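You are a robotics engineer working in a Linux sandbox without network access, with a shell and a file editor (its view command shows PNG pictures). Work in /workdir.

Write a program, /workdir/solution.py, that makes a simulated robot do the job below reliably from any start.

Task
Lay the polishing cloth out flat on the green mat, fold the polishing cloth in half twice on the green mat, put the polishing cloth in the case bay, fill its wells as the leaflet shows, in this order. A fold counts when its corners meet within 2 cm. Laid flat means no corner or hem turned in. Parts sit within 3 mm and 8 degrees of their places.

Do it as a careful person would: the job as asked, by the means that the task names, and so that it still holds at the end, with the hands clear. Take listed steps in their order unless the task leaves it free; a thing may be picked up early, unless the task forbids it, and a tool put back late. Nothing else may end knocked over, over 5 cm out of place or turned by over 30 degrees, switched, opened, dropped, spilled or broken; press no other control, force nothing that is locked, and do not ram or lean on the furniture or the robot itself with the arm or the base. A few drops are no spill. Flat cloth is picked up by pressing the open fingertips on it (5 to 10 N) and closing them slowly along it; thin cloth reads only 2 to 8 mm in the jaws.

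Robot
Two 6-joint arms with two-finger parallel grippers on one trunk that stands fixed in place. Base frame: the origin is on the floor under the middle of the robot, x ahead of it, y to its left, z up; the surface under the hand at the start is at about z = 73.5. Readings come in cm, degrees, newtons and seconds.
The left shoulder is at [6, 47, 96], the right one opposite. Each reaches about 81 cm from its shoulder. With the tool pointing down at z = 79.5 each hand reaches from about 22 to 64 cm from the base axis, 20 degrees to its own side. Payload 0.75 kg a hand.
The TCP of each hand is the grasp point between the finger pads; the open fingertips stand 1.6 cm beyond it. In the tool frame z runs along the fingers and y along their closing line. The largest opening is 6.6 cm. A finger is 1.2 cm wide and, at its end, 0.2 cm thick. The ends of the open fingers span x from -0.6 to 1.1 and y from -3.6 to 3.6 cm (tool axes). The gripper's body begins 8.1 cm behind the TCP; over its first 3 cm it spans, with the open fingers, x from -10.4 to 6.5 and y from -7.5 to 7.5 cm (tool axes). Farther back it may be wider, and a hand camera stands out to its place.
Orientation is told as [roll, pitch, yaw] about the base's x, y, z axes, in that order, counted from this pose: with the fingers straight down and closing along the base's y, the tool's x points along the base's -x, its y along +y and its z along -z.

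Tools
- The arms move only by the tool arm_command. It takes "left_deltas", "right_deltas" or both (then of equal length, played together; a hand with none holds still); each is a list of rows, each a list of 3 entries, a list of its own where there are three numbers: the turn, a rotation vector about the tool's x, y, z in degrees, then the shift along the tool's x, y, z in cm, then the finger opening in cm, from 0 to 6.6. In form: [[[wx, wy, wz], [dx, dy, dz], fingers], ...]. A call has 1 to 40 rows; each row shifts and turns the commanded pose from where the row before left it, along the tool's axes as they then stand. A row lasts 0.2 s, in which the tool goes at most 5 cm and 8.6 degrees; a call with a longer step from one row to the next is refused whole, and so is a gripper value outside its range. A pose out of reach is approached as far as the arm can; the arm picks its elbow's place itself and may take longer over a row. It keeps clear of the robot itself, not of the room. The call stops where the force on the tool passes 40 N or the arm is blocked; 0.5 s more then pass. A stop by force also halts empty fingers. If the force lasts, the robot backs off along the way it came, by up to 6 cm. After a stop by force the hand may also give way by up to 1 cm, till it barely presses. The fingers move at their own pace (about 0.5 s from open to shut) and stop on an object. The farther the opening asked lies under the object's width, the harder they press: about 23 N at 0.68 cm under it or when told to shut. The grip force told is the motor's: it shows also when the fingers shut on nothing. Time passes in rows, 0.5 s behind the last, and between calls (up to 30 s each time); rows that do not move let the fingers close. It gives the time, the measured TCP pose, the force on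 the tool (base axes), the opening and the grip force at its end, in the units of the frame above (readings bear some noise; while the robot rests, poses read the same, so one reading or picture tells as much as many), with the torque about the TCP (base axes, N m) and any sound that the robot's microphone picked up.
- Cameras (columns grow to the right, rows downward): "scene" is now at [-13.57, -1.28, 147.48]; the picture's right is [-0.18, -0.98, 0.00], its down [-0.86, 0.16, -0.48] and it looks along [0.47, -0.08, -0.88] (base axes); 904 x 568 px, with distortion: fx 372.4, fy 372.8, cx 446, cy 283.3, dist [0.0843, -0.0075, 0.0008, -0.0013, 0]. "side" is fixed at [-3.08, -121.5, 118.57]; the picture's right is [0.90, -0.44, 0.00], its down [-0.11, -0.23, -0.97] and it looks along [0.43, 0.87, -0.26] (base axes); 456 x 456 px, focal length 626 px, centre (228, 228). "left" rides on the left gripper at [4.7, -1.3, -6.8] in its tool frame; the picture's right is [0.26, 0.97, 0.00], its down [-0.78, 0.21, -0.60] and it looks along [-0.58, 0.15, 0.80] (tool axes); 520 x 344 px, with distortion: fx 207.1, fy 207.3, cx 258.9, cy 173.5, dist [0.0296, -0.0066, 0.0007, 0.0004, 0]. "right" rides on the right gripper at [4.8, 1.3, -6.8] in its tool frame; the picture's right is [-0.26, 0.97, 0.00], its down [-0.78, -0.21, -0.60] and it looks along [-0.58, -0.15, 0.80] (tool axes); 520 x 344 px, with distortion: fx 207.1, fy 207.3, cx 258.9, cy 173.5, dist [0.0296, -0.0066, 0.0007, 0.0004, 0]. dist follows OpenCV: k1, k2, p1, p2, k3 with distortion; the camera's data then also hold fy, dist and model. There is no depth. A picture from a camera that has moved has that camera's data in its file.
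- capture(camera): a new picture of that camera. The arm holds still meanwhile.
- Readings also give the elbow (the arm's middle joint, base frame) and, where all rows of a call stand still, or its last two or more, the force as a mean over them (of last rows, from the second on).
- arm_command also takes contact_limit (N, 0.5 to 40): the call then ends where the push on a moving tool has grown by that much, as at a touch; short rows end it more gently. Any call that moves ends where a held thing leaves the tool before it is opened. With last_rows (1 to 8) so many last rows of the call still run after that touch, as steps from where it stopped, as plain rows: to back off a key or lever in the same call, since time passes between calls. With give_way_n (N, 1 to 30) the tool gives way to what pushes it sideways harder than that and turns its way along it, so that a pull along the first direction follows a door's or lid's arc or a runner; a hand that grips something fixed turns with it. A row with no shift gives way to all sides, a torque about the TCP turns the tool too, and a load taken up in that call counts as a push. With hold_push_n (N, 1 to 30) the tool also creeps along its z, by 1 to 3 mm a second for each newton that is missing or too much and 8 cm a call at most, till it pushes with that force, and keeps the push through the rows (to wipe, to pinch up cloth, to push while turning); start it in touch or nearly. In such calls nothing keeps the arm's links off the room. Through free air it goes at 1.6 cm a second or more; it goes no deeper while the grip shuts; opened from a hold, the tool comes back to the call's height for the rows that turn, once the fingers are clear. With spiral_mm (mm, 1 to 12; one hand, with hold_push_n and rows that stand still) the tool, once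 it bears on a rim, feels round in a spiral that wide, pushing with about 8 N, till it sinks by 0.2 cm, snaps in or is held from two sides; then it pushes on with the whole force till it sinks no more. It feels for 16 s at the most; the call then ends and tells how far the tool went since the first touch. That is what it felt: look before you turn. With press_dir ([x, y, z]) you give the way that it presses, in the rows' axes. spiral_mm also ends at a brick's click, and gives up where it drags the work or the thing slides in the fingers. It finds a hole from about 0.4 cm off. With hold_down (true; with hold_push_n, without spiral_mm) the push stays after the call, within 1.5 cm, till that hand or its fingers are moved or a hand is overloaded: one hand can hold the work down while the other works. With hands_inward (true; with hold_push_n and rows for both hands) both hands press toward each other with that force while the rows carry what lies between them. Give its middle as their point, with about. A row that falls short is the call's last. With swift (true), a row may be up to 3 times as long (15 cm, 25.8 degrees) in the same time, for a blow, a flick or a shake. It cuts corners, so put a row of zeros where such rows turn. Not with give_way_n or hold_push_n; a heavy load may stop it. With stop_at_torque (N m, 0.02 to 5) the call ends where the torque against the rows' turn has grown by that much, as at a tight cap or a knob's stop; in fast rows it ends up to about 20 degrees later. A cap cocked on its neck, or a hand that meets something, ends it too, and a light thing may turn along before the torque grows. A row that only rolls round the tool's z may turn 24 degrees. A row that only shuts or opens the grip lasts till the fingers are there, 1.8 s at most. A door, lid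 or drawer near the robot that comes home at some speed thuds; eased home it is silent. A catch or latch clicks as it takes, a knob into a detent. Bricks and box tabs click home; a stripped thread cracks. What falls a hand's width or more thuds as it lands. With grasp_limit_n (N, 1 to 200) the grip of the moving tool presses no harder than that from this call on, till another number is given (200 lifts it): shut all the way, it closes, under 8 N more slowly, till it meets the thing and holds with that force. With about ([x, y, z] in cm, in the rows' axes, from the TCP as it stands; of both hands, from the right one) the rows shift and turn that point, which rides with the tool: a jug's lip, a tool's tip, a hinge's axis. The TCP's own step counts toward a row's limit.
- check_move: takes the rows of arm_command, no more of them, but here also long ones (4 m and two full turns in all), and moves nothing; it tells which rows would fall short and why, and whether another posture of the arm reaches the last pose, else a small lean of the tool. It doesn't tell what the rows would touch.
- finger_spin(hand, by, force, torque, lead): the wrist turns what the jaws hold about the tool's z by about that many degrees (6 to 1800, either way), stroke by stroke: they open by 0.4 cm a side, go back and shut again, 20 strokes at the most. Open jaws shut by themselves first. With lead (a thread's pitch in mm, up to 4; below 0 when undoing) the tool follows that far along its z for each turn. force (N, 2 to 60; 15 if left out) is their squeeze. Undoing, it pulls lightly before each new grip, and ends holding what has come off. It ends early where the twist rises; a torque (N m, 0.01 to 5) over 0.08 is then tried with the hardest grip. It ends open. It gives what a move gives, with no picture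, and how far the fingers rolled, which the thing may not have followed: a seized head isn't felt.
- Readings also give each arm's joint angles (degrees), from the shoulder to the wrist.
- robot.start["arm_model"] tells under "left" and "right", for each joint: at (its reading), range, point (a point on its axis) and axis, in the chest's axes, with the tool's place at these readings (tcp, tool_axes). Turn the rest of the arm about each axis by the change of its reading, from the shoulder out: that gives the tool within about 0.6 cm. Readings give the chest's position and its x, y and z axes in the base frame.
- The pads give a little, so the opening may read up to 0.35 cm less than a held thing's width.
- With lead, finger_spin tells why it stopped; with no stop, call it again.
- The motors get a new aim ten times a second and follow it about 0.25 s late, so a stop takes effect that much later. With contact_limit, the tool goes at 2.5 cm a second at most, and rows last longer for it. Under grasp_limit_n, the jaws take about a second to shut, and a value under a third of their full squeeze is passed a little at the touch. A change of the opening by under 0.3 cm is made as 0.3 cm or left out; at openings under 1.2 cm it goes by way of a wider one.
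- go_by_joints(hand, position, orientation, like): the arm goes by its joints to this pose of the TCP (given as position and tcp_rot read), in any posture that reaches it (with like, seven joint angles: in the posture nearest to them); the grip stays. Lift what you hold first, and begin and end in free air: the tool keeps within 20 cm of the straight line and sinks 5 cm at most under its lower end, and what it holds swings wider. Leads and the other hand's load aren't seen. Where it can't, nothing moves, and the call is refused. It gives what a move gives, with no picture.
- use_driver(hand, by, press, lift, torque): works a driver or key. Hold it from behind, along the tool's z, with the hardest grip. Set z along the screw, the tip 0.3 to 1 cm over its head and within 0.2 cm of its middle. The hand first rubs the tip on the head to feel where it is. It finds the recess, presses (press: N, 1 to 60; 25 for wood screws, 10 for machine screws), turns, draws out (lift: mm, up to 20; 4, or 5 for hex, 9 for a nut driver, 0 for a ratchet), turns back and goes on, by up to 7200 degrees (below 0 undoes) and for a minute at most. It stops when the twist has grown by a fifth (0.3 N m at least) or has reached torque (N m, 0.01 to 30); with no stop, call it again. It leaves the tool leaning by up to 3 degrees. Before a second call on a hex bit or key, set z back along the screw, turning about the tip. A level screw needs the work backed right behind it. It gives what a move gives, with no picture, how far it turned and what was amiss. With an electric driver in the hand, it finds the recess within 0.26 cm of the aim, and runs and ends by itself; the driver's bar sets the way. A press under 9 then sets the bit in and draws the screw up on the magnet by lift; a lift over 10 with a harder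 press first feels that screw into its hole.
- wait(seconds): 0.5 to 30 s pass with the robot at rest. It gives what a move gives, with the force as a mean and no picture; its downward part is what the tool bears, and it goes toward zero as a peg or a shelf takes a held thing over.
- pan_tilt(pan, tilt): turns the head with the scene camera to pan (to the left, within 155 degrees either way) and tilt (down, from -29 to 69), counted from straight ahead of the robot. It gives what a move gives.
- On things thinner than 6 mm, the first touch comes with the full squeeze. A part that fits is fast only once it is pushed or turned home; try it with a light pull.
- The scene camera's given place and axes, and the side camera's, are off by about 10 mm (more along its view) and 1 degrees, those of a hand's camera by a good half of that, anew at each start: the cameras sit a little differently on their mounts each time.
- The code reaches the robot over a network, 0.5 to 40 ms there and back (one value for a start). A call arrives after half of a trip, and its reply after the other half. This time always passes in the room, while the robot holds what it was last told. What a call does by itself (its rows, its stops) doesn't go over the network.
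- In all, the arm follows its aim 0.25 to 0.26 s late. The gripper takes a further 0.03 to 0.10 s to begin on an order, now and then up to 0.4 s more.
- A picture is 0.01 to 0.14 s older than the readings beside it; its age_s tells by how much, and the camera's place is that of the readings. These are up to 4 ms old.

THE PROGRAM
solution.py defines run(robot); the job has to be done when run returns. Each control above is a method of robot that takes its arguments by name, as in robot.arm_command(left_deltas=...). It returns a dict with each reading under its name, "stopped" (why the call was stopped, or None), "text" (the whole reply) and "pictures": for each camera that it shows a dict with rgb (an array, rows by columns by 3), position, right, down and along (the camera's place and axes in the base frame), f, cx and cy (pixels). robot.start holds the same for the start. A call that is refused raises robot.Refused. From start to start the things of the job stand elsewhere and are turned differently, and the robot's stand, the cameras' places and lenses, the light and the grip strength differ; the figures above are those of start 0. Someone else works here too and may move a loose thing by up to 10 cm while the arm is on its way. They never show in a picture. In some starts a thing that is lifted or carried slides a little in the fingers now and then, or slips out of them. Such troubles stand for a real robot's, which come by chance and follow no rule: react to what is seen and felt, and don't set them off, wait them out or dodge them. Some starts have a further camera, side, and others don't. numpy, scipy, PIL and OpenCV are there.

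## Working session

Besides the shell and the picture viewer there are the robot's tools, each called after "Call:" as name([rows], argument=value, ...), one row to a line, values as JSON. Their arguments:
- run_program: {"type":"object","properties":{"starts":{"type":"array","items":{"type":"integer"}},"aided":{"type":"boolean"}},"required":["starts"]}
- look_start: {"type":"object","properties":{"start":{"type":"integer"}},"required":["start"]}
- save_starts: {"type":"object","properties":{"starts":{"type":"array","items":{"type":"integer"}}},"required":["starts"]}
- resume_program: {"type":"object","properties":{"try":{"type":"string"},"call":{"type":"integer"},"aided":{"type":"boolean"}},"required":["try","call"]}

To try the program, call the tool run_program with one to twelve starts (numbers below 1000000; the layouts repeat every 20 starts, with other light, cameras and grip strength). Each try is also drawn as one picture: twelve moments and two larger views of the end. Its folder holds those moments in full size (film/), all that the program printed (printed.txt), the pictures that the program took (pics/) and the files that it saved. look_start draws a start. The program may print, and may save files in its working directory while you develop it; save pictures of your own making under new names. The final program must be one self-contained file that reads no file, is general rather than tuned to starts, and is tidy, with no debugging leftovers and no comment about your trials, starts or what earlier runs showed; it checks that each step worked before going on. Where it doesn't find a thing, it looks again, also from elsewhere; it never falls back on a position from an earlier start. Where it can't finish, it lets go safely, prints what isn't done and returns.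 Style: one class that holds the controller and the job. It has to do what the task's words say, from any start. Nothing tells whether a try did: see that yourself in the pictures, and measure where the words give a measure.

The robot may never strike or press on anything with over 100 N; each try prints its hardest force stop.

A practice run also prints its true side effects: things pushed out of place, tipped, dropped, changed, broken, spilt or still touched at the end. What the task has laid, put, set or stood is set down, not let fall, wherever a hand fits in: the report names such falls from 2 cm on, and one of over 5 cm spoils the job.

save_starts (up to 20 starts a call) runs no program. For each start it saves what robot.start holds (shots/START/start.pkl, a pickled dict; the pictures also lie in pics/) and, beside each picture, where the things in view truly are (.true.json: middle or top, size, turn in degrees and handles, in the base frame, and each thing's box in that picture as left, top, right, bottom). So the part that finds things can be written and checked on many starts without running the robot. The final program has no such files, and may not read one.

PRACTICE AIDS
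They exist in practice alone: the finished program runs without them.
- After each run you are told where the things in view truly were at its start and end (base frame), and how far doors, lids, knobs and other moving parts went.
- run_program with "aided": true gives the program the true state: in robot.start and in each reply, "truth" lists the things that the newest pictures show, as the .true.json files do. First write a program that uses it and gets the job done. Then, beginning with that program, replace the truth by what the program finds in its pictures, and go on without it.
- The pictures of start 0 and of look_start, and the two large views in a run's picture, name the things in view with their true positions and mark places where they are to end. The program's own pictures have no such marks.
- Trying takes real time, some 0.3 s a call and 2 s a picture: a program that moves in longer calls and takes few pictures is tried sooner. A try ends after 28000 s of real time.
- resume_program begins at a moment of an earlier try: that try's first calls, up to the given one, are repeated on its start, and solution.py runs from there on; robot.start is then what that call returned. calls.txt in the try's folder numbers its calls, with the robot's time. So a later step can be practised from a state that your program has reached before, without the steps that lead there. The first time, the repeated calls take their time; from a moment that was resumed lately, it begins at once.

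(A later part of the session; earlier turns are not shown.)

```bash
cd /workdir && cat src/50_fold.py && cat tmp/ed.py && cat tmp/exp_l.py
```

```text
    # --------------------------------------------------------------- folding

    def level_spot(self, hand, point, yaw, least=0, skew=0, margin=2.4):
        """A pose on the mat with level fingertips, or None.

        It leans along its yaw as the reach needs, and turns up to skew away from the shoulder where that helps.
        """
        options = []
        for change in np.arange(0, skew + 1, 10):
            turned = yaw + change * np.sign(wrap(self.bearing(hand, point) - yaw))
            for lean in range(least, 43, 2):
                spot = at_height(point, MAT_Z + 0.1 + 0.49 * np.sin(np.radians(lean))), tool_axes(turned, lean)
                if self.reaches(hand, spot[0] - UP * 1.2, spot[1], margin):
                    if self.clearance(*spot, 4.8) > 0.6:
                        options.append((lean + change, spot))
                    break
        return min(options, key=lambda option: option[0])[1] if options else None

    def look_placed(self, hand):
        """A hand's picture, with the arm's error learnt anew from the mat's edges in it."""
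        camera = self.look(hand)
        change, seen = self.fit_camera(camera, self.mat_edges(), (12, 5, 2), vec(0.5, 0.5, 0.4, 1.5, 1.5, 1.5))
        if np.sort(seen.reshape(4, -1).sum(1))[1] >= 5:
            self.note_arm_error(hand, camera["read"], self.pose_behind(self.moved(camera, change)))
        return self.mounted(camera, self.true_pose(hand, *camera["read"]))

    def edge_middle(self, camera, middle, inward):
        """The middle of a full-length edge of the cloth, as this camera shows it near middle; or None.

        What the edge lacks of its length lies in waves, most of them in its far half.
        """
        outline = self.cloth_outline(camera)
        if outline is None:
            return None
        along = np.cross(UP, inward)
        along *= np.sign(along[0])
        u, v = ((outline[0][outline[1]] - middle) @ axis for axis in (along, inward))
        near = v[(abs(u) < 3) & (abs(v) < 3)]
        if len(near) < 8:
            return None
        v = v - np.median(near)
        ends = [u[(abs(u - end * CLOTH / 2) < 3) & (v > 1.2) & (v < 4.5)] for end in (1, -1)]
        if min(len(end) for end in ends) < 6:
            return None
        far, close = (np.median(end) for end in ends)
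        self.trace("edge %.2f" % (far - close), [])
        slack = max(0, CLOTH + 0.2 - (far - close))
        return middle + along * ((far + close) / 2 + slack * 0.3) + inward * np.median(near)

    def ridge_stations(self, centre, across, span, height, least=0):
        """Both hands facing each other on a ridge that runs from right to left with the heading across."""
        return {h: self.held_station(h, at_height(centre + toward(across) * SIDE[h] * span / 2, MAT_Z + height),
                                     across + 90 + 90 * SIDE[h], least) for h in HANDS}

    def edge_near(self, camera, point, inward):
        """The point moved along inward onto the cloth's edge, as this camera shows it; or None."""
        outline = self.cloth_outline(camera, point)
        if outline is None:
            return None
        u, v = ((outline[0][outline[1]] - point) @ axis for axis in (np.cross(UP, inward), inward))
        near = v[(abs(u) < 3) & (abs(v) < 2.5)]
        return point + inward * np.median(near) if len(near) >= 8 else None

    def bare_band(self, camera, hem, across):
        """How far the upper hem lies back from the lower one: it shows as a faint step from dark to light."""
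        back, aside = np.meshgrid(np.arange(0.2, 3.2, 0.05), np.arange(-1.5, 1.6, 0.1))
        points = hem - across * back[..., None] + np.cross(UP, across) * aside[..., None]
        light = np.log(self.sample(camera["rgb"], self.project(camera, points)) @ vec(1, 0.5, 0) + 5).mean(0)
        steps = light[4:] - light[:-4]
        return back[0, 1 + (steps - np.convolve(steps, np.ones(21) / 21, "same")).argmax()]

    def ridge_path(self, end, across, span, way, least):
        """The stations that hang a doubled cloth up by its ridge, swing it out and lay it, the ridge at end."""
        return [self.ridge_stations(end - toward(way) * back, across, span, height, least)
                for back, height in ((13, 17), (19, 15.5), (11, 8.3), (5, 3.5), (0, 1.2))]

    def strip_spots(self, hem, fold, far):
        """Where to take the once folded cloth, with the hand far on the lower hem and the other one near the fold.

        Gives (effort, {hand: spot}); the effort is endless where the hands do not get there together.
        """
        across, near = heading(hem - fold), OTHER[far]
        first = self.level_spot(far, hem - toward(across) * 0.1, across, 0, 0, 1.7)
        options = [(np.inf, None)]
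        for skew in (0, 10, 20, 30, 45) if first else ():
            for least in range(18, 43, 4):
                second = self.level_spot(near, fold + toward(across) * 0.53, across - SIDE[near] * skew, least, 0, 1.7)
                apart = self.hands_apart(first, second) if second else 0
                if apart > 2:
                    effort = lean_of(first[1]) + skew + lean_of(second[1]) / 2 + 12 * max(0, 3 - apart) + 8 * (far == "right")
                    options.append((effort, {far: first, near: second}))
        return min(options, key=lambda option: option[0])

    def take_sides(self, sight):
        """Pinch the flat cloth at the middles of its side hems; True if both hold."""
        middles = {h: (self.box_corner(sight, 45 * SIDE[h])["tip"] + self.box_corner(sight, 135 * SIDE[h])["tip"]) / 2
                   for h in HANDS}
        inward = {h: unit(middles[OTHER[h]] - middles[h]) for h in HANDS}
        for force in (15, 17):
            self.approach({h: (p + UP * 14, self.leaning(h, p + UP * 14, heading(inward[h]))) for h, p in middles.items()}, OPEN)
            spots = {}
            for h in middles:
                middle = self.edge_middle(self.look_placed(h), middles[h], inward[h])
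                middle = middles[h] if middle is None else middle
                spots[h] = self.level_spot(h, middle + inward[h] * 1.2, heading(inward[h]) - 13, 0, 30)
                self.grip_turn[h] = 0
            if None in spots.values():
                return False
            self.approach({h: (point + UP * 4, axes) for h, (point, axes) in spots.items()}, 4.8)
            if self.pinch(spots, force):
                return True
            middles = {h: middles[h] for h in HANDS if not self.holds(h)}
        return False

    def fold_once(self, sight):
        """Lift the flat cloth by the middles of its side hems and lay it down doubled; True if it was laid."""
        return self.take_sides(sight) and self.lay_doubled()

    def lay_strip_anew(self, sight):
        """Hang the once folded cloth up by the ends of its fold, which takes out pleats, and lay it down again."""
        if not self.take_corners({h: self.box_corner(sight, 135 * SIDE[h]) for h in HANDS}, TIP_INSET):
            return False
        for h in HANDS:
            self.grip_turn[h] += 45 * SIDE[h]
        return self.lay_doubled()

    def lay_doubled(self):
        """Lift the ends of the first fold and lay the cloth down with both halves trailing ahead."""
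        left, right = (self.pose(h)[0] for h in HANDS)
        span, centre, across = self.hand_gap(), (left + right) / 2, left - right

        def path(end, span):
            stations = self.ridge_path(end, 90, span, 180, 20)
            return stations[:-1] + [self.ridge_stations(end, 90, span, 1.0)]

        def cost(end):
            effort = min(self.strip_spots(end + vec(13.8, 0, 0), end - vec(1.4, 0, 0), h)[0] for h in HANDS)
            off = abs(end[1] - self.mat[1])
            return min(effort, 200) + off + max(0, off - 3) * 8 + 40 * max(0, 1 - self.room_along(path(end, span + 0.5)))

        end = min((vec(max(self.mat[0] - 16.6, 32), self.mat[1] + y, MAT_Z) for y in (-3.6, -3, -2, -1, 0, 1, 2, 3, 3.6)), key=cost)
        self.trace("strip at %s cost %.0f" % (end - self.mat, cost(end)), [])
        if not self.carry([self.ridge_stations(centre, heading(across), span, z) for z in (8, 17)] + path(end, span)[:1], 1.7):
            return False
        span = self.draw_taut(lambda span: path(end, span)[0], span, span + 6, 1.9)
        if not (self.holds_all() and self.carry(path(end, span)[1:], 3.5)):
            return False
        self.trace("laid", HANDS)
        self.let_go(*HANDS)
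        return True

    def take_strip(self, sight):
        """Pinch the once folded cloth across its middle; gives the heading from its fold to its hems, or None.

        A pinch takes one layer only, so the upper hem is first stroked back to bare the lower one, on which it rides.
        """
        hem, fold = ((self.box_corner(sight, way)["tip"] + self.box_corner(sight, -way)["tip"]) / 2 for way in (45, 135))
        across, far = unit(hem - fold), min(HANDS, key=lambda h: self.strip_spots(hem, fold, h)[0])
        near, spots = OTHER[far], self.strip_spots(hem, fold, far)[1]
        if spots is None:
            return None

        def hover(hand, height, back=0.0, aside=0.0, opening=None):
            point = spots[hand][0] + UP * height - across * back + np.cross(UP, across) * SIDE[hand] * aside
            return {hand: (point, spots[hand][1], opening)}

        self.approach({h: hover(h, 13, 5)[h][:2] for h in HANDS}, OPEN)
        for h in HANDS:
            self.look_placed(h)
        self.trace("far %s scene %s %s" % (far, hem - self.mat, fold - self.mat), [])
        bare = 0
        for _ in range(3):
            self.play(self.route([{**hover(far, 4, bare + 1.3, 0, 4.6), **hover(near, 7, 3, 11, 4.3)}], 3))
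            self.touch_down({far: hover(far, 0, bare + 1.3)[far][:2]})
            self.slide({far: self.pose(far)[0] - across * (1.85 - bare * 0.7)})
            self.lift_off(far)
            self.play(self.route([hover(far, 4, opening=4.3)] * 3, 3))
            camera = self.look(far)
            hem = self.edge_near(camera, hem, across)
            if hem is None:
                return None
            bare = self.bare_band(camera, hem, across)
            self.trace("R bare %.2f" % bare, [])
            if bare > 0.85:
                break
        self.play(self.route([hover(near, 4)] * 3, 3))
        fold = self.edge_near(self.look(near), fold, across)
        if fold is None:
            return None
        spots = self.strip_spots(hem, fold, far)[1] or spots
        self.trace("hem %s fold %s width %.2f" % (hem - self.mat, fold - self.mat, (hem - fold) @ across), [])
        both_layers = self.pinch(spots, 13, 0.2) and self.reading[near + "_opening"] > 0.215 - self.lenience / 100
        return heading(across) if both_layers else None

    def fold_again(self, sight):
        """Hang the once folded cloth up by its middle and lay it down with the new fold toward the case."""
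        taken = self.take_strip(sight)
        if taken is None:
            return False
        held = {h: self.aim(h) for h in HANDS}
        middle = (held["left"][0] + held["right"][0]) / 2
        self.trace("apart %.1f" % self.hands_apart(held["left"], held["right"]), HANDS)

        def poses(centre, across, z, wish=0):
            rotation, way = turn(UP * (across - taken)), {}
            for h, (point, axes) in held.items():
                point = at_height(centre, MAT_Z + z) + rotation @ at_height(point - middle, 0)
                rolls = sorted(range(-45, 46, 3), key=lambda roll: abs(roll - wish))
                rolled = (turn(toward(across) * roll) @ rotation @ axes for roll in rolls)
                way[h] = (point, next((axes for axes in rolled if self.reaches(h, point, axes, 1.7)), None), None)
            return way

        def possible(ways):
            return all(all(way[h][1] is not None for h in HANDS) and self.hands_apart(*(way[h][:2] for h in HANDS)) > 1
                       for way in ways)

        def path(end, across):
            return [poses(end + toward(across + 90) * back, across, z, ROLL * share)
                    for back, z, share in ((13, 18.5, 0), (18, 16.5, 0), (10.5, 8.3, 0.5), (5, 3.5, 1), (0, 1.4, 1))]

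        def cost(place):
            end, across = place
            square = np.array([end + toward(across) * side + toward(across + 90) * back for side in (-8, 8) for back in (-0.5, 15.2)])
            if np.abs((square - self.mat) @ self.mat_axes)[:, :2].max() > MAT / 2 - 0.2:
                return np.inf
            last = poses(end, across, 1.4, ROLL)
            if not possible([last]) or self.level_spot("right", end + toward(across + 90) * 1.5, across, 0, 10) is None:
                return np.inf
            room = min(self.clearance(*last[h][:2], 3) for h in HANDS)
            rolls = [rotvec(last[h][1] @ (turn(UP * (across - taken)) @ held[h][1]).T) @ toward(across) for h in HANDS]
            self.rolls = rolls
            return (abs(across) / 5 + (ROLL - min(rolls)) / 6
                    - (end - self.mat) @ vec(0.4, 0.1, 0) + 40 * max(0, 1 - room))

        places = [(self.on_mat(x, y), across) for x in np.arange(-9, 1, 1.5) for y in range(-14, 3, 2) for across in (-15, 0, 15, 30, 45)]
        place = next((place for place in sorted(places, key=cost) if cost(place) < np.inf and possible(path(*place))), None)
        if place is None:
            return False
        ways, hung = path(*place), poses(middle, taken, 17.5)
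        self.trace("R square at %s %d cost %.0f rolls %s" % (place[0] - self.mat, place[1], cost(place), np.round(self.rolls)), [])
        if not self.play(self.route([poses(middle, taken, 8), hung], 1.5)):
            return False
        self.across = taken
        self.peek('hung')
        if not (self.play(self.route(ways[:1], 2)) and self.holds_all() and self.play(self.route(ways[1:], 3))):
            return False
        for _ in range(2):
            self.steer({h: ways[-1][h][:2] for h in HANDS})
        self.across = place[1]
        self.trace("laid", HANDS)
        self.peek('laid')
        self.let_go(*HANDS, opening=1.4, away=toward(place[1] - 90) * 2.3 + UP * 0.8)
        self.fold_heading = place[1] - 90
        return True

    def take_fold(self, sight, bite):
        """Pinch the folded cloth bite deep at the middle of its last fold; gives (that middle, inward), or None.

        A pinch that misses the inner layer has only pulled at the top one, which is then stroked back.
        """
        ends = [self.box_corner(sight, self.fold_heading + way)["tip"] for way in (45, -45)]
        middle, yaw = (ends[0] + ends[1]) / 2, heading(ends[0] - ends[1])
        inward = toward(yaw + 90)
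        spot = self.level_spot("right", middle + inward * 0.7, yaw, 0, 10)
        if spot is None:
            return None
        self.approach({"right": (middle + UP * 7, spot[1])}, OPEN)
        middle = self.edge_near(self.look_placed("right"), middle, inward)
        spot = None if middle is None else self.level_spot("right", middle + inward * (bite - 0.6) / 2, yaw, 0, 10)
        if spot is None:
            return None
        self.approach({"right": (spot[0] + UP * 4.5, spot[1])}, bite + 0.6)
        if self.pinch({"right": spot}, 15) and self.reading["right_opening"] > 0.26 - 0.04 * self.lenience:
            self.grip_turn["right"] = yaw_of(spot[1]) - heading(inward)
            return middle, inward
        self.put_down()
        for hand in HANDS[::-1]:
            stroke = self.stroke_between(hand, *(at_height(middle + inward * inset, MAT_Z) for inset in (9, 10.4)))
            if stroke:
                if hand == "left":
                    self.park("right")
                self.stroke({hand: stroke})
                break
        return None

    def stow_cloth(self, sight, bite):
        """Pinch the folded cloth's last fold and draw it over the case's rim into the bay."""
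        if not (self.survey() and self.place_by_case()):
            return False
        hand, case_error = "right", self.arm_errors["right"][-1]
        taken = self.take_fold(sight, bite)
        if taken is None:
            return False
        self.arm_errors[hand].append(case_error)
        tail, stations = taken[0] + taken[1] * 11, []
        for x, y, z in ((4.5, 14, 4.5), (3.5, 7, 4.5), (1.8, 0, 4.5), (1.2, -4, 3), (1, -6.8, 2)):
            point = at_height(self.bay() + vec(x, y, 0), MAT_Z + z)
            while self.leaning(hand, point - UP, None) is None or lean_of(self.leaning(hand, point - UP, None)) > 40:
                point = point - toward(self.bearing(hand, point)) * 0.5
            tail = point + unit(at_height(tail - point, 0)) * 11
            stations.append({hand: self.held_station(hand, point, heading(tail - point))})
        if not self.carry(stations, 1.5):
            return False
        self.steer({hand: (point, self.aim(hand)[1])})
        self.trace("laid", [hand])
        self.let_go(hand, opening=3)
        self.fold_heading = -90
        return True
def sub(p,a,b,n=1):
    p={'H':'src/00_head.py','A':'src/10_arms.py','C':'src/20_cams.py','CS':'src/30_cloth_sight.py','CH':'src/40_cloth_hand.py','FL':'src/45_flat.py','FO':'src/50_fold.py','S':'src/60_parts_sight.py','P':'src/70_parts.py','J':'src/90_job.py'}.get(p,p)
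    t=open(p).read(); assert t.count(a)==n,(p,a,t.count(a)); open(p,'w').write(t.replace(a,b))
def put(p,name,text):
    """Replace the method name (with its decorator) by text."""
    import re
    p={'H':'src/00_head.py','A':'src/10_arms.py','C':'src/20_cams.py','CS':'src/30_cloth_sight.py','CH':'src/40_cloth_hand.py','FL':'src/45_flat.py','FO':'src/50_fold.py','S':'src/60_parts_sight.py','P':'src/70_parts.py','J':'src/90_job.py'}.get(p,p)
    t=open(p).read(); m=re.search(r'(    @staticmethod\n)?    def %s\(.*?(?=\n\n    (?:def |@|# -)|\Z)'%name,t,re.S); assert m,name
    new=t[:m.start()]+text.strip('\n')+t[m.end():] if text.strip() else t[:m.start()].rstrip('\n')+t[m.end():]
    open(p,'w').write(new.rstrip('\n')+'\n')
exec(open('/workdir/tmp/exp_d.py').read().split('class Y')[0])
class Z(X):
    LIMIT=600
    PARTS_BY=330
    def draw_back(s,sight): print('R back'); return super().draw_back(sight)
    def trace(s,tag,hands):
        if tag=='pinch' and getattr(s,'inF2',0): print('R p',*['%s%.2f'%(h[0],s.reading[h+'_opening']) for h in hands])
        super().trace(tag,hands)
    def fold_again(s,sight):
        c=s.corners(); o=np.argsort(c[:,1]); print('R gaps %.1f %.1f'%(norm(c[o[0]]-c[o[1]]),norm(c[o[2]]-c[o[3]])))
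        s.inF2=1; r=super().fold_again(sight); s.inF2=0; s.fresh=r; return r
    def is_square(s,sight):
        if getattr(s,'fresh',0) and sight['area']<270:
            s.fresh=0; c=sight['outline'].mean(0)
            for h,yaw in (('right',60),('left',0)):
                p=c+UP*16-toward(yaw)*2; a=s.leaning(h,p,yaw+s.fold_heading+90)
                if a is not None: s.approach({h:(p,a)},OPEN); cam=s.look(h); save_pic(s,cam,'mat%s%02d'%(h[0],s.k)); s.park(h)
        return super().is_square(sight)
    def fill_well(s,name):
        if not s.seated and s.robot.clock>s.PARTS_BY: raise Timeout()
        return super().fill_well(name)
    def survey(s,held=None,crooked=None):
        r=super().survey(held,crooked)
        todo=[n for n in PARTS if n not in s.seated]
        if s.done and STEPS[1] in s.done and todo and todo[0]==list(PARTS)[START%7] and not held and not crooked and START%2==0: s.hidden=s.places.pop(todo[0],None)
        return r
    def look_round(s,name):
        r=super().look_round(name); h=getattr(s,'hidden',None); print('R round',name,r,r and h and (s.places[name][0]-h[0]).round(1)); return r
def run(robot):
    s=Dev(robot); s.__class__=Z
    try: s.run()
    except Timeout: print('R timeout')
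    except Exception: print(traceback.format_exc())
    finally: s.held=None; s.look_away()
```

```bash
cd /workdir && cat src/00_head.py src/30_cloth_sight.py src/40_cloth_hand.py
```

```text
"""Lay out and fold a polishing cloth, put it in its case and fill the case's wells.

Lengths are in cm and angles in degrees, in the robot's base frame. A pose is
(point, axes) of the middle between the fingertips, where it truly is.
"""
import re
from itertools import permutations, product, takewhile

import cv2
import numpy as np
from scipy.optimize import least_squares
from scipy.spatial.transform import Rotation

HANDS = ("left", "right")
SIDE = {"left": 1, "right": -1}
OTHER = {"left": "right", "right": "left"}
UP = np.array([0.0, 0.0, 1.0])
TOOL_DOWN = np.diag([-1.0, 1.0, -1.0])
TIP = np.array([0.4, 0.0, 1.6])     # the fingertips, from the TCP in tool axes
UPPER_ARM, FOREARM, HAND = 30.6, 30.0, 20.0
TRUNK_X = 23.5                      # near the table the hands keep this far ahead of the robot's middle
OPEN = 6.6
BODY = np.array([                   # boxes round the gripper, in tool axes from the fingertips
    [[-3.4, -7.5, -10.1], [2.6, 7.5, -6.6]],
    [[-10.8, -2.5, -14.6], [2.6, 2.5, -9.7]],
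    [[2.6, -3.5, -11.0], [6.3, 3.5, -7.9]],
    [[-4.5, -4.5, -23.0], [4.5, 4.5, -10.0]]])
BODY_CORNERS = np.array([[box[i, 0], box[j, 1], box[k, 2]] for box in BODY for i, j, k in np.ndindex(2, 2, 2)])

TABLE_Z = 73.5
MAT_Z = 73.7
TRAVEL_Z = 88.0                     # fingertips at this height clear all that stands on the table
TABLE_EDGE, TABLE_END = 24.0, 38.0  # from the mat's middle toward the robot, and to the left
MAT = 37.0                          # side of the green mat
CLOTH = 30.0                        # side of the cloth
INSET, TIP_INSET = 1.1, 0.65        # how far from its tip a corner is pinched: to drag, and to hang a hem flat
ROUNDS = 12                         # how often the cloth is laid out and folded at the most
LAYINGS = 30                        # how often it is taken up in one round to get it flat
ROLL = 33                           # how far the hands tip over as they lay the second fold down
CASE_Z = 75.7                       # top of the case's block of wells
FLOOR_Z = 73.9                      # floor of the wells and the bay
WELL_DEPTH = 1.68                   # below the chamfer
BAY = np.array([0.0, 5.0, 0.0])     # the bay's middle, in the case's axes

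# The parts in the leaflet's order. well: x, y and radius in the case's axes; grip: the fingertips' height
# over the foot; bands: (bottom, top, radius, colour) from the foot up; rings: (height, radius, half the arc)
# of the edges that the camera of the holding hand sees.
PARTS = {
    "dust blower": {
        "well": (7.2, -12.1, 1.27), "grip": 3.5,
        "bands": ((0, 3.4, 1.2, "red"), (3.4, 5.7, 1.8, "red"), (5.7, 8.8, 0.3, None))},
    "lens spray": {
        "well": (7.2, -7.1, 1.47), "grip": 3.6,
        "bands": ((0, 2.8, 1.4, None), (2.8, 6.4, 1.4, "cool"), (6.4, 8.8, 0.9, "blue")),
        "rings": ((0, 1.4, 70), (2.37, 1.41, 70), (5.0, 1.41, 60), (6.26, 0.94, 80), (8.8, 0.8, 180))},
    "dusting brush": {
        "well": (1.82, -12.1, 1.02), "grip": 2.8,
        "bands": ((0, 4.0, 0.95, "dark"), (4.0, 5.3, 0.8, None), (5.3, 7.2, 0.95, "brown")),
        "rings": ((0, 0.95, 70), (4.1, 0.8, 70), (5.3, 0.74, 70), (7.2, 0.68, 180))},
    "swab tube": {
        "well": (1.82, -7.1, 1.17), "grip": 4.2,
        "bands": ((0, 2.2, 1.1, None), (2.2, 4.9, 1.1, "dark"), (4.9, 6.5, 1.1, None), (6.5, 7.6, 1.15, "yellow")),
        "rings": ((0, 1.1, 70), (2.53, 1.11, 70), (5.1, 1.11, 60), (6.35, 1.16, 60), (7.55, 1.17, 180))},
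    "grease pot": {
        "well": (-2.58, -9.6, 1.88), "grip": 2.1,
        "bands": ((0, 2.6, 1.78, None), (2.6, 3.6, 1.85, "slate")),
        "rings": ((0, 1.8, 60), (2.6, 1.86, 60), (3.6, 1.85, 180))},
    "green filter": {
        "well": (-7.2, -12.1, 1.69), "grip": 1.9,
        "bands": ((0, 3.2, 1.6, "green"),), "rings": ((0, 1.6, 60), (3.2, 1.6, 180))},
    "red filter": {
        "well": (-7.2, -7.1, 1.69), "grip": 1.9,
        "bands": ((0, 3.2, 1.6, "red"),), "rings": ((0, 1.6, 60), (3.2, 1.6, 180))}}

BLOWER = (  # the outlines of the held dust blower's stem, bulb and nozzle, as (height, radius)
    ((0, 1.21), (0.05, 1.26), (2.5, 1.26)),
    ((2.5, 1.36), (3.2, 1.76), (4.2, 1.94), (5.2, 1.78), (5.7, 1.48), (6.2, 1.13), (7, 0.35)),
    ((7, 0.32), (8.68, 0.32), (8.8, 0.2)))
BULB, SQUEEZE = 4.4, 0.835          # the height of the bulb's middle, and how much narrower the pads make it

STEPS = ["lay the cloth flat", "fold it twice", "put it in the bay"] + ["seat the " + name for name in PARTS]


def vec(*values):
    return np.array(values, float)


def norm(v):
    return np.linalg.norm(v, axis=-1)


def unit(v):
    return v / np.maximum(norm(v), 1e-9)[..., None]


def turn(rotvec):
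    return Rotation.from_rotvec(rotvec, degrees=True).as_matrix()


def rotvec(matrix):
    return Rotation.from_matrix(matrix).as_rotvec(degrees=True)


def heading(v):
    return np.degrees(np.arctan2(v[1], v[0]))


def toward(angle):
    return vec(np.cos(np.radians(angle)), np.sin(np.radians(angle)), 0)


def wrap(angle, period=360.0):
    return (angle + period / 2) % period - period / 2


def above(value, limit, width):
    """A soft test: 0 well under the limit, 1 well over it."""
    return np.clip((value - limit) / width + 0.5, 0, 1)


def at_height(point, z):
    return vec(point[0], point[1], z)


def grid(half_x, half_y, step):
    """Level offsets round the origin."""
    x, y = np.meshgrid(*(np.arange(-half, half + step / 2, step) for half in (half_x, half_y)))
    return np.stack([x.ravel(), y.ravel(), np.zeros(x.size)], -1)


def yaw_of(axes):
    """The yaw of a tool once it is stood upright the shortest way."""
    upright = turn(unit(np.cross(axes[:, 2], -UP)) * lean_of(axes)) @ axes
    return heading(-upright[:, 0])


def lean_of(axes):
    return np.degrees(np.arccos(np.clip(-axes[2, 2], -1, 1)))


def tool_axes(yaw, lean=0.0):
    """Fingers down, leaning forward along yaw, closing level and across it."""
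    return turn(UP * yaw) @ turn(vec(0, -lean, 0)) @ TOOL_DOWN


class Job:
    """The controller and the job."""

    def __init__(self, robot):
        self.robot = robot
        self.reading = robot.start
        self.shoulder = {h: np.add(robot.start["arm_model"][h]["point"][1], robot.start["chest position"])
                         for h in HANDS}
        self.command = {h: self.read_tcp(h) for h in HANDS}
        self.opening = {h: OPEN for h in HANDS}
        self.arm_errors = {h: [] for h in HANDS}
        self.told_mount, self.mount = {}, {}
        for h in HANDS:
            camera = self.camera_of(robot.start["pictures"][h])
            point, axes = self.command[h]
            self.told_mount[h] = (axes.T @ (camera["at"] - point) - TIP, axes.T @ camera["axes"])
            self.mount[h] = self.told_mount[h]
        self.gains = {name: np.ones(3) for name in HANDS + ("scene",)}
        self.head_error, self.gaze, self.glancing = np.zeros(6), None, False
        self.mat, self.mat_axes = None, np.eye(3)
        self.grip_turn = {h: 0 for h in HANDS}
        self.grip_doubt = {h: np.inf for h in HANDS}
        self.let_go_at, self.tried = [], []
        self.line, self.fold_heading, self.lenience = None, 0, 0
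        self.held, self.lean = None, 0
        self.case, self.case_axes = None, np.eye(3)
        self.places = {}
        self.seated = []
        self.done = []


    # ------------------------------------------------------ seeing the cloth

    def behind_fingers(self, camera):
        """The pixels of a hand's picture that its fingers cover."""
        point, axes = self.pose_behind(camera)
        gap = self.reading[camera["name"] + "_opening"] / 2
        shape = np.array([[x, gap + y, z] for xs, ys, z in (((-0.6, 0.6), (-0.1, 0.3), 0.1), ((-2.4, 1.7), (0, 2.4), -5))
                          for x in xs for y in ys])
        covered = np.zeros(camera["rgb"].shape[:2], np.uint8)
        for side in (1, -1):
            pixels = self.project(camera, point + (shape * vec(1, side, 1)) @ axes.T)
            cv2.fillConvexPoly(covered, cv2.convexHull(np.clip(pixels, -999, 1999).astype(np.int32)), 1)
        return covered

    def cloth_outline(self, camera, centre=None, z=MAT_Z + 0.1):
        """The cloth's outline from above, anticlockwise in steps of 0.2, and which of it is in plain view.

        With a centre, only the part near it. None if no cloth shows.
        """
        if centre is None:
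            cell, (x, y) = 0.125, np.meshgrid(np.arange(-30, 32, 0.125), np.arange(-24, 52, 0.125))
        else:
            middle = (centre - self.mat) @ self.mat_axes
            cell, (x, y) = 0.06, np.meshgrid(*(middle[i] + np.arange(-11, 11, 0.06) for i in (0, 1)))
        ground = np.stack([x, y, np.full_like(x, z - MAT_Z)], -1) @ self.mat_axes.T + self.mat
        pixels = self.project(camera, ground)
        rgb = cv2.GaussianBlur(self.sample(camera["rgb"], pixels), (0, 0), 1)
        plain = 1 - (self.behind_fingers(camera) if camera["name"] in HANDS else 0 * camera["rgb"][..., 0])
        plain = (self.sample(plain.astype(np.float32), pixels) > 0.99).astype(np.uint8)
        red, blue = self.chroma(rgb)
        over_mat = np.maximum(abs(x), abs(y)) < MAT / 2 - 0.6
        mask = np.where(over_mat, (red > 0.06) & (rgb[..., 0] > 35), (red > 0.29) & (red - blue > 0.62)) & plain
        mask = cv2.morphologyEx(mask, cv2.MORPH_CLOSE, np.ones((5, 5), np.uint8))
        outlines = cv2.findContours(mask, cv2.RETR_EXTERNAL, cv2.CHAIN_APPROX_NONE)[0]
        outline = max(outlines, key=cv2.contourArea, default=None)
        if outline is None or cv2.contourArea(outline) * cell ** 2 < (60 if centre is None else 6):
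            return None
        if cv2.contourArea(outline, oriented=True) < 0:
            outline = outline[::-1]
        cells = outline[:, 0, 1], outline[:, 0, 0]
        plain = cv2.erode(plain, np.ones((7, 7), np.uint8), borderValue=0)[cells]
        points = sum(np.roll(ground[cells], shift, 0) for shift in (-2, -1, 0, 1, 2)) / 5
        length = np.r_[0, np.cumsum(norm(np.roll(points, -1, 0) - points))]
        stations = np.arange(0, length[-1], 0.2)
        points = np.stack([np.interp(stations, length[:-1], points[:, i]) for i in range(3)], -1)
        return points, np.interp(stations, length[:-1], plain) > 0.9

    @staticmethod
    def corners_of(outline):
        """The outline's corners: tip, inward heading, angle, blunt (tip to outline) and both straight runs."""
        points, plain = outline
        ahead, behind = (unit(np.roll(points, shift, 0) - points) for shift in (-12, 12))
        sharp = np.where(np.cross(ahead, behind)[:, 2] > 0, (ahead * behind).sum(1), -1)
        peaks = sharp >= np.max([np.roll(sharp, shift) for shift in range(-10, 11)], 0)
        corners = []
        for i in np.flatnonzero(peaks & (sharp > -0.75) & plain):
            lines = []
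            for way in (1, -1):
                run = (i + way * np.arange(4, 160)) % len(points)
                near = points[run[:15]][plain[run[:15]]]
                if len(near) < 7:
                    break
                along = np.linalg.svd(near - near.mean(0))[2][0]
                along = along * np.sign(along @ (near[-1] - near[0]))
                off = np.abs(np.cross(along, points[run] - near.mean(0))[:, 2])
                bent = np.flatnonzero(off > 0.25 + 0.016 * np.arange(len(run)))
                lines.append((near.mean(0), along, 0.2 * (4 + (bent[0] if len(bent) else len(run)))))
            if len(lines) < 2 or lines[0][1] @ lines[1][1] < -0.95:
                continue
            (a, u, run_ahead), (b, v, run_behind) = lines
            tip = a + u * np.cross(b - a, v)[2] / np.cross(u, v)[2] if u @ v < 0.95 else points[i] - u
            blunt = norm(points - tip).min()
            corners.append({"tip": tip if blunt < 0.8 else points[i], "yaw": heading(u + v), "blunt": blunt,
                            "angle": np.degrees(np.arccos(u @ v)), "runs": (run_ahead, run_behind)})
        return corners

    @staticmethod
    def corner_doubt(corner):
        """How unlike a true corner of the cloth this is; under 1 it is a good one."""
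        return (abs(corner["angle"] - 88) / 25 + max(0, corner["blunt"] - 0.3) / 0.4
                + max(0, 6 - min(corner["runs"])) / 4 + max(0, 12 - max(corner["runs"])) / 20)

    def sight_of(self, outline):
        """The cloth's outline, its corners (the best first), its area and its enclosing box."""
        flat = outline[0][:, :2].astype(np.float32)
        box = cv2.minAreaRect(flat)
        return {"outline": outline[0], "corners": sorted(self.corners_of(outline), key=self.corner_doubt),
                "area": cv2.contourArea(flat), "sides": sorted(box[1]),
                "box": np.array([at_height(p, MAT_Z) for p in cv2.boxPoints(box)])}

    def see_cloth(self):
        """The sight of the cloth round the mat or else in the bay; None if it does not show."""
        for camera in self.scene_views():
            outline = self.cloth_outline(camera) or self.cloth_outline(camera, self.bay(), FLOOR_Z + 0.6)
            sight = outline and self.sight_of(outline)
            if sight and sight["area"] > 60:
                return sight
        return None

    def layer_step(self, camera, outline, way):
        """How plainly the hem of an upper layer shows, in percent, inside the edge that faces the heading way."""
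        inside = np.zeros(camera["rgb"].shape[:2], np.float32)
        cv2.fillPoly(inside, [self.project(camera, outline).round().astype(np.int32)], 1)
        middle, steps = outline.mean(0), []
        band = grid(3.5, 9, 0.1).reshape(-1, 71, 3) + vec(((outline - middle) @ toward(way)).max() - 2.5, 0, 0)
        for slant in range(-12, 13, 4):
            pixels = self.project(camera, middle + band @ turn(UP * (way + slant)).T)
            light = np.log(self.sample(camera["rgb"], pixels) @ vec(1, 0.5, 0) + 5)
            shown = cv2.erode(1.0 * (self.sample(inside, pixels) > 0.99), np.ones((9, 9)))
            fine, broad = (cv2.GaussianBlur(light * shown, (0, 0), width, sigmaY=1)
                           / (cv2.GaussianBlur(shown, (0, 0), width, sigmaY=1) + 1e-6) for width in (0.8, 2.5))
            steps.append(np.abs(cv2.blur((fine - broad) * shown, (1, 50))).max())
        return 100 * max(steps)

    def box_corner(self, sight, way):
        """The cloth's corner that lies farthest along the heading way; its doubt is high if it is amiss."""
        ideal = max(sight["box"], key=lambda p: p @ toward(way))
        corner = min(sight["corners"], key=lambda c: norm(c["tip"] - ideal), default=None)
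        if corner is None or norm(corner["tip"] - ideal) > 4:
            return {"tip": ideal, "yaw": way + 180, "blunt": 4, "angle": 90, "runs": (0, 0)}
        return corner

    def overhang(self, sight):
        return np.abs((sight["outline"] - self.mat) @ self.mat_axes)[:, :2].max() - MAT / 2

    def corner_from_hand(self, hand, corner):
        """The same corner as the hand's camera shows it, or None if the cloth's edge is not there."""
        outline = self.cloth_outline(self.look_placed(hand), corner["tip"])
        if outline is None:
            return None

        def unlike(other):
            return norm(other["tip"] - corner["tip"]) / 3 + abs(wrap(other["yaw"] - corner["yaw"])) / 60

        best = min(self.corners_of(outline), key=unlike, default=None)
        if best and unlike(best) < 1.3:
            return best
        near = outline[0][outline[1] & (norm(outline[0] - corner["tip"]) < 3.5)]
        return dict(corner, tip=near[(near @ toward(corner["yaw"])).argmin()]) if len(near) else None

    # ----------------------------------------------------- handling the cloth

    def surface(self, point):
        if np.abs((point - self.bay()) @ self.case_axes)[:2].max() < 10:
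            return FLOOR_Z
        return MAT_Z if np.abs((point - self.mat) @ self.mat_axes)[:2].max() < MAT / 2 else TABLE_Z

    def corner_spot(self, hand, corner, inset, skew=0):
        """Where and how to pinch a corner with level fingertips, best across its middle line; or None."""
        point = corner["tip"] + toward(corner["yaw"]) * inset
        point = at_height(point, self.surface(point))
        x, y, _ = (corner["tip"] - self.mat) @ self.mat_axes
        if x < 0.7 - TABLE_EDGE or y > TABLE_END - 0.7:
            return None
        out = self.bearing(hand, point)
        options = []
        for change in range(-180, 180, 10):
            yaw = corner["yaw"] + skew + change
            if abs(wrap(yaw - out)) > 130:
                continue
            way = np.sign(np.cos(np.radians(yaw - out)))
            for lean in range(0, 39 if way > 0 else 31, 2):
                if self.reaches(hand, point - UP * 1.2, tool_axes(yaw, lean * way)):
                    if min(self.clearance(point, tool_axes(yaw, lean * way), opening) for opening in (1, OPEN)) > 0.8:
                        options.append((lean / 2 + abs(wrap(change, 180)) + abs(wrap(yaw - out)) / 20, yaw, lean * way))
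                    break
        return (point, tool_axes(*min(options)[1:])) if options else None

    def pressing_step(self, hand, point):
        """How far the command sinks for a few newtons more; the arm is softer farther out."""
        return np.clip(0.45 * (norm((point - self.shoulder[hand])[:2]) / 50) ** 2, 0.18, 0.45)

    def press(self, points, force, rise=9):
        """Sink the fingertips from just over {hand: point} till the force has risen and reads force, friction included."""
        free = {h: self.reading[h + "_ft_force"][2] for h in points}
        steps = {h: self.pressing_step(h, points[h]) for h in points}
        sunk = dict.fromkeys(points, 0)
        while steps:
            before, way = {h: self.pose(h)[0] - points[h] for h in steps}, {}
            for h, off in before.items():
                step = steps[h] * (1.6 if off[2] > 0.9 and self.reading[h + "_ft_force"][2] - free[h] < 5 else 1)
                sunk[h] += step
                way[h] = (self.aim(h)[0] - UP * step - at_height(off, 0) * 0.6 * (off[2] > 0.6), self.aim(h)[1], None)
            self.play(self.route([way]))
            for h, off in before.items():
                read, height = self.reading[h + "_ft_force"][2], self.pose(h)[0][2] - points[h][2]
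                stalled = off[2] - height < steps[h] / 2
                if read > max(force, free[h] + rise * (1 + 0.55 * (not stalled) + 0.8 * (height > 0.55))) or sunk[h] > 3.2:
                    del steps[h]

    def touch_down(self, spots, force=11):
        """Bring the fingertips down on {hand: (point, axes)} and press them on."""
        sinking, free = dict(spots), None
        for height in (3.2, 2.4, 1.8, 1.3):
            self.steer({h: (point + UP * height, axes) for h, (point, axes) in sinking.items()})
            free = free or {h: self.reading[h + "_ft_force"][2] for h in spots}
            sinking = {h: spot for h, spot in sinking.items() if self.reading[h + "_ft_force"][2] - free[h] < 16}
            if not sinking:
                return
        self.press({h: point for h, (point, _) in sinking.items()}, force)

    def slide(self, goals):
        """Slide the pressing fingertips over the table to {hand: point}."""
        starts = {h: (self.pose(h)[0], *self.aim(h)) for h in goals}
        ways = {h: at_height(goals[h] - starts[h][0], 0) for h in goals}
        log = []
        for _ in range(30):
            rests = {h: at_height(goals[h] - self.pose(h)[0], 0) for h in goals}
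            rests = {h: rest for h, rest in rests.items() if rest @ unit(ways[h]) > 0.15}
            log.append("/".join("%.1f,%.0f" % (norm(rest), self.reading[h + "_ft_force"][2]) for h, rest in rests.items()))
            if not rests:
                break
            most = max(map(norm, rests.values()))
            share, way = np.clip(0.7, 0.3 / most, 3 / most), {}
            for h, rest in rests.items():
                start, aimed, axes = starts[h]
                gone = at_height(self.pose(h)[0] - start, 0)
                drift = gone - unit(ways[h]) * (gone @ unit(ways[h]))
                point = at_height(self.aim(h)[0] + rest * share - drift * 0.5, self.pose(h)[0][2] + aimed[2] - start[2])
                way[h] = (point, axes, None)
            if not self.play(self.route([way], 1)):
                break
        self.trace("slid " + " ".join(log), goals)

    def lift_off(self, *hands):
        """Take the sideways push off the pressing fingertips, then lift them."""
        ends = {h: (self.pose(h)[0], *self.aim(h)) for h in hands}
        self.play(self.route([{h: (at_height(end, aimed[2]), axes, None) for h, (end, aimed, axes) in ends.items()},
                              {h: (end + UP * 3.5, axes, None) for h, (end, _, axes) in ends.items()}], 0.9))

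    def peek(self, tag):
        pass

    def holds_all(self):
        return all(map(self.holds, HANDS))

    def correct_touch(self, spots, tolerance):
        """Set pressing fingertips down anew where they have missed {hand: (point, axes)}."""
        for _ in range(2):
            misses = {h: at_height(spots[h][0] - self.pose(h)[0], 0) for h in spots}
            aims = {h: self.aim(h) for h in spots if norm(misses[h]) > tolerance}
            self.trace("miss %s" % [m[:2].round(2) for m in misses.values()], [])
            if not aims:
                return
            self.play(self.route([{h: (point + misses[h] * share + UP * lift, axes, None) for h, (point, axes) in aims.items()}
                                  for share, lift in ((0, 2.6), (1, 2.6), (1, 0))], 0.7))

    def pinch(self, spots, force, tolerance=0.6):
        """Press the open fingers on {hand: (point, axes)}, shut them and lift a little; True if all hold."""
        self.touch_down(spots, force)
        self.correct_touch(spots, tolerance)
        light = {h: point for h, (point, _) in spots.items() if self.reading[h + "_ft_force"][2] < force - 1}
        self.press(light, force, 0)
        self.trace("down off %s" % [(self.pose(h)[0] - spots[h][0]).round(2) for h in spots], spots)
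        self.peek("down")
        if any(norm(self.pose(h)[0] - spots[h][0]) > 3.5 for h in spots):
            self.lift_off(*spots)
            return False
        eased = {h: (self.aim(h)[0] + UP * 0.6 * self.pressing_step(h, spots[h][0]), self.aim(h)[1], 0) for h in spots}
        if not self.play(self.route([eased, eased])):
            self.press({h: point for h, (point, _) in spots.items()}, force)
            self.grip({h: [0, 0] for h in spots})
        self.play(self.route([{h: (point + UP * 2.6, axes, 0) for h, (point, axes) in spots.items()}], 0.8))
        self.grip({h: [0] for h in spots})
        self.trace("pinch", spots)
        self.peek("up")
        return all(map(self.holds, spots))

    def corner_spots(self, corners, inset, skew=0):
        """Spots for pinching {hand: corner} with the grippers clear of each other, or None."""
        spots = {h: self.corner_spot(h, corner, inset, skew) for h, corner in corners.items()}
        if None in spots.values():
            return None
        return spots if self.hands_apart(*(spots.get(h, self.pose(h)) for h in HANDS)) > 2 else None

    def take_corners(self, told, inset=INSET):
        """Pinch {hand: corner} and lift them a little; False if one cannot be had.

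        Close to its tip a pinch takes all layers of a corner, farther in only the top one. A hand's camera can
        mistake a raised fold for the corner, so every other try goes by the place told where the two differ much.
        """
        self.tried = self.tried[-6:] + [c["tip"] for c in told.values()]
        doubts, corners = {h: self.own_doubt(told[h]) for h in told}, told
        for more, skew, wary in ((0, 0, False), (0.3, 0, True), (0.5, 40, False), (0.8, -40, True)):
            spots = self.corner_spots(corners, inset + more, skew)
            if spots is None:
                return False
            self.approach({h: (point + UP * 4.5, axes) for h, (point, axes) in spots.items()}, OPEN)
            corners = {h: self.corner_from_hand(h, told[h]) for h in corners}
            if None in corners.values():
                return False
            corners = {h: told[h] if wary and norm(c["tip"] - told[h]["tip"]) > 1.8 else c for h, c in corners.items()}
            spots = self.corner_spots(corners, inset + more, skew) or spots
            for h in spots:
                self.grip_turn[h] = yaw_of(spots[h][1]) - corners[h]["yaw"]
                self.grip_doubt[h] = min(self.own_doubt(corners[h]), doubts[h])
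            self.approach({h: (point + UP * 4, axes) for h, (point, axes) in spots.items()}, 4.6 + 2 * more)
            if self.pinch(spots, 12.5):
                return True
            corners = {h: corners[h] for h in corners if not self.holds(h)}
        return False

    def held_station(self, hand, point, inward, least=0):
        """The station at which the held corner's middle line points inward, as far as the wrist turns."""
        yaw, out = self.station(hand)[1], self.bearing(hand, point)
        return point, np.clip(yaw + wrap(inward + self.grip_turn[hand] - yaw), out - 140, out + 140), least

    def let_go(self, *hands, opening=5.5, away=0):
        """Open the fingers, shift them by away and lift them off the cloth."""
        self.let_go_at = [(self.pose(h)[0], self.grip_doubt[h]) for h in hands if self.holds(h)]
        self.grip({h: np.minimum([2, 4, 5.5, 5.5], opening) for h in hands})
        aims = {h: self.aim(h) for h in hands}
        self.play(self.route([{h: (point + away + UP * z, axes, None) for h, (point, axes) in aims.items()}
                              for z in (0, 5.5)], 1.7))

    def put_down(self):
        """Lower whatever the hands still hold of the cloth onto the mat, and let go."""
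        holding = list(filter(self.holds, HANDS))
        if any(p[2] > MAT_Z + 6 or p[0] < self.mat[0] - TABLE_EDGE + 2 for p, _ in map(self.pose, holding)):
            holding = holding[:1]
            self.grip({OTHER[holding[0]]: [3, OPEN, OPEN]})
            self.park(OTHER[holding[0]])
            self.drag(holding[0], True)
        if holding:
            self.play(self.route([{h: (at_height(self.aim(h)[0], MAT_Z + 0.5), self.aim(h)[1], None) for h in holding}], 1.5))
            self.let_go(*holding)

    def hand_gap(self):
        return norm(self.pose("left")[0] - self.pose("right")[0])

    def draw_taut(self, stations_at, span, most, lag):
        """Part the hands till the cloth between them holds them back by lag; gives the span that it allows."""
        while span < most and self.carry([stations_at(span)], 1) and span - self.hand_gap() < lag and self.holds_all():
            span += 0.7 if span - self.hand_gap() > lag - 0.7 or 26 < span < 33 else 1.3
        return self.hand_gap() - 0.3

    def trace(self, tag, hands):
        pass
```

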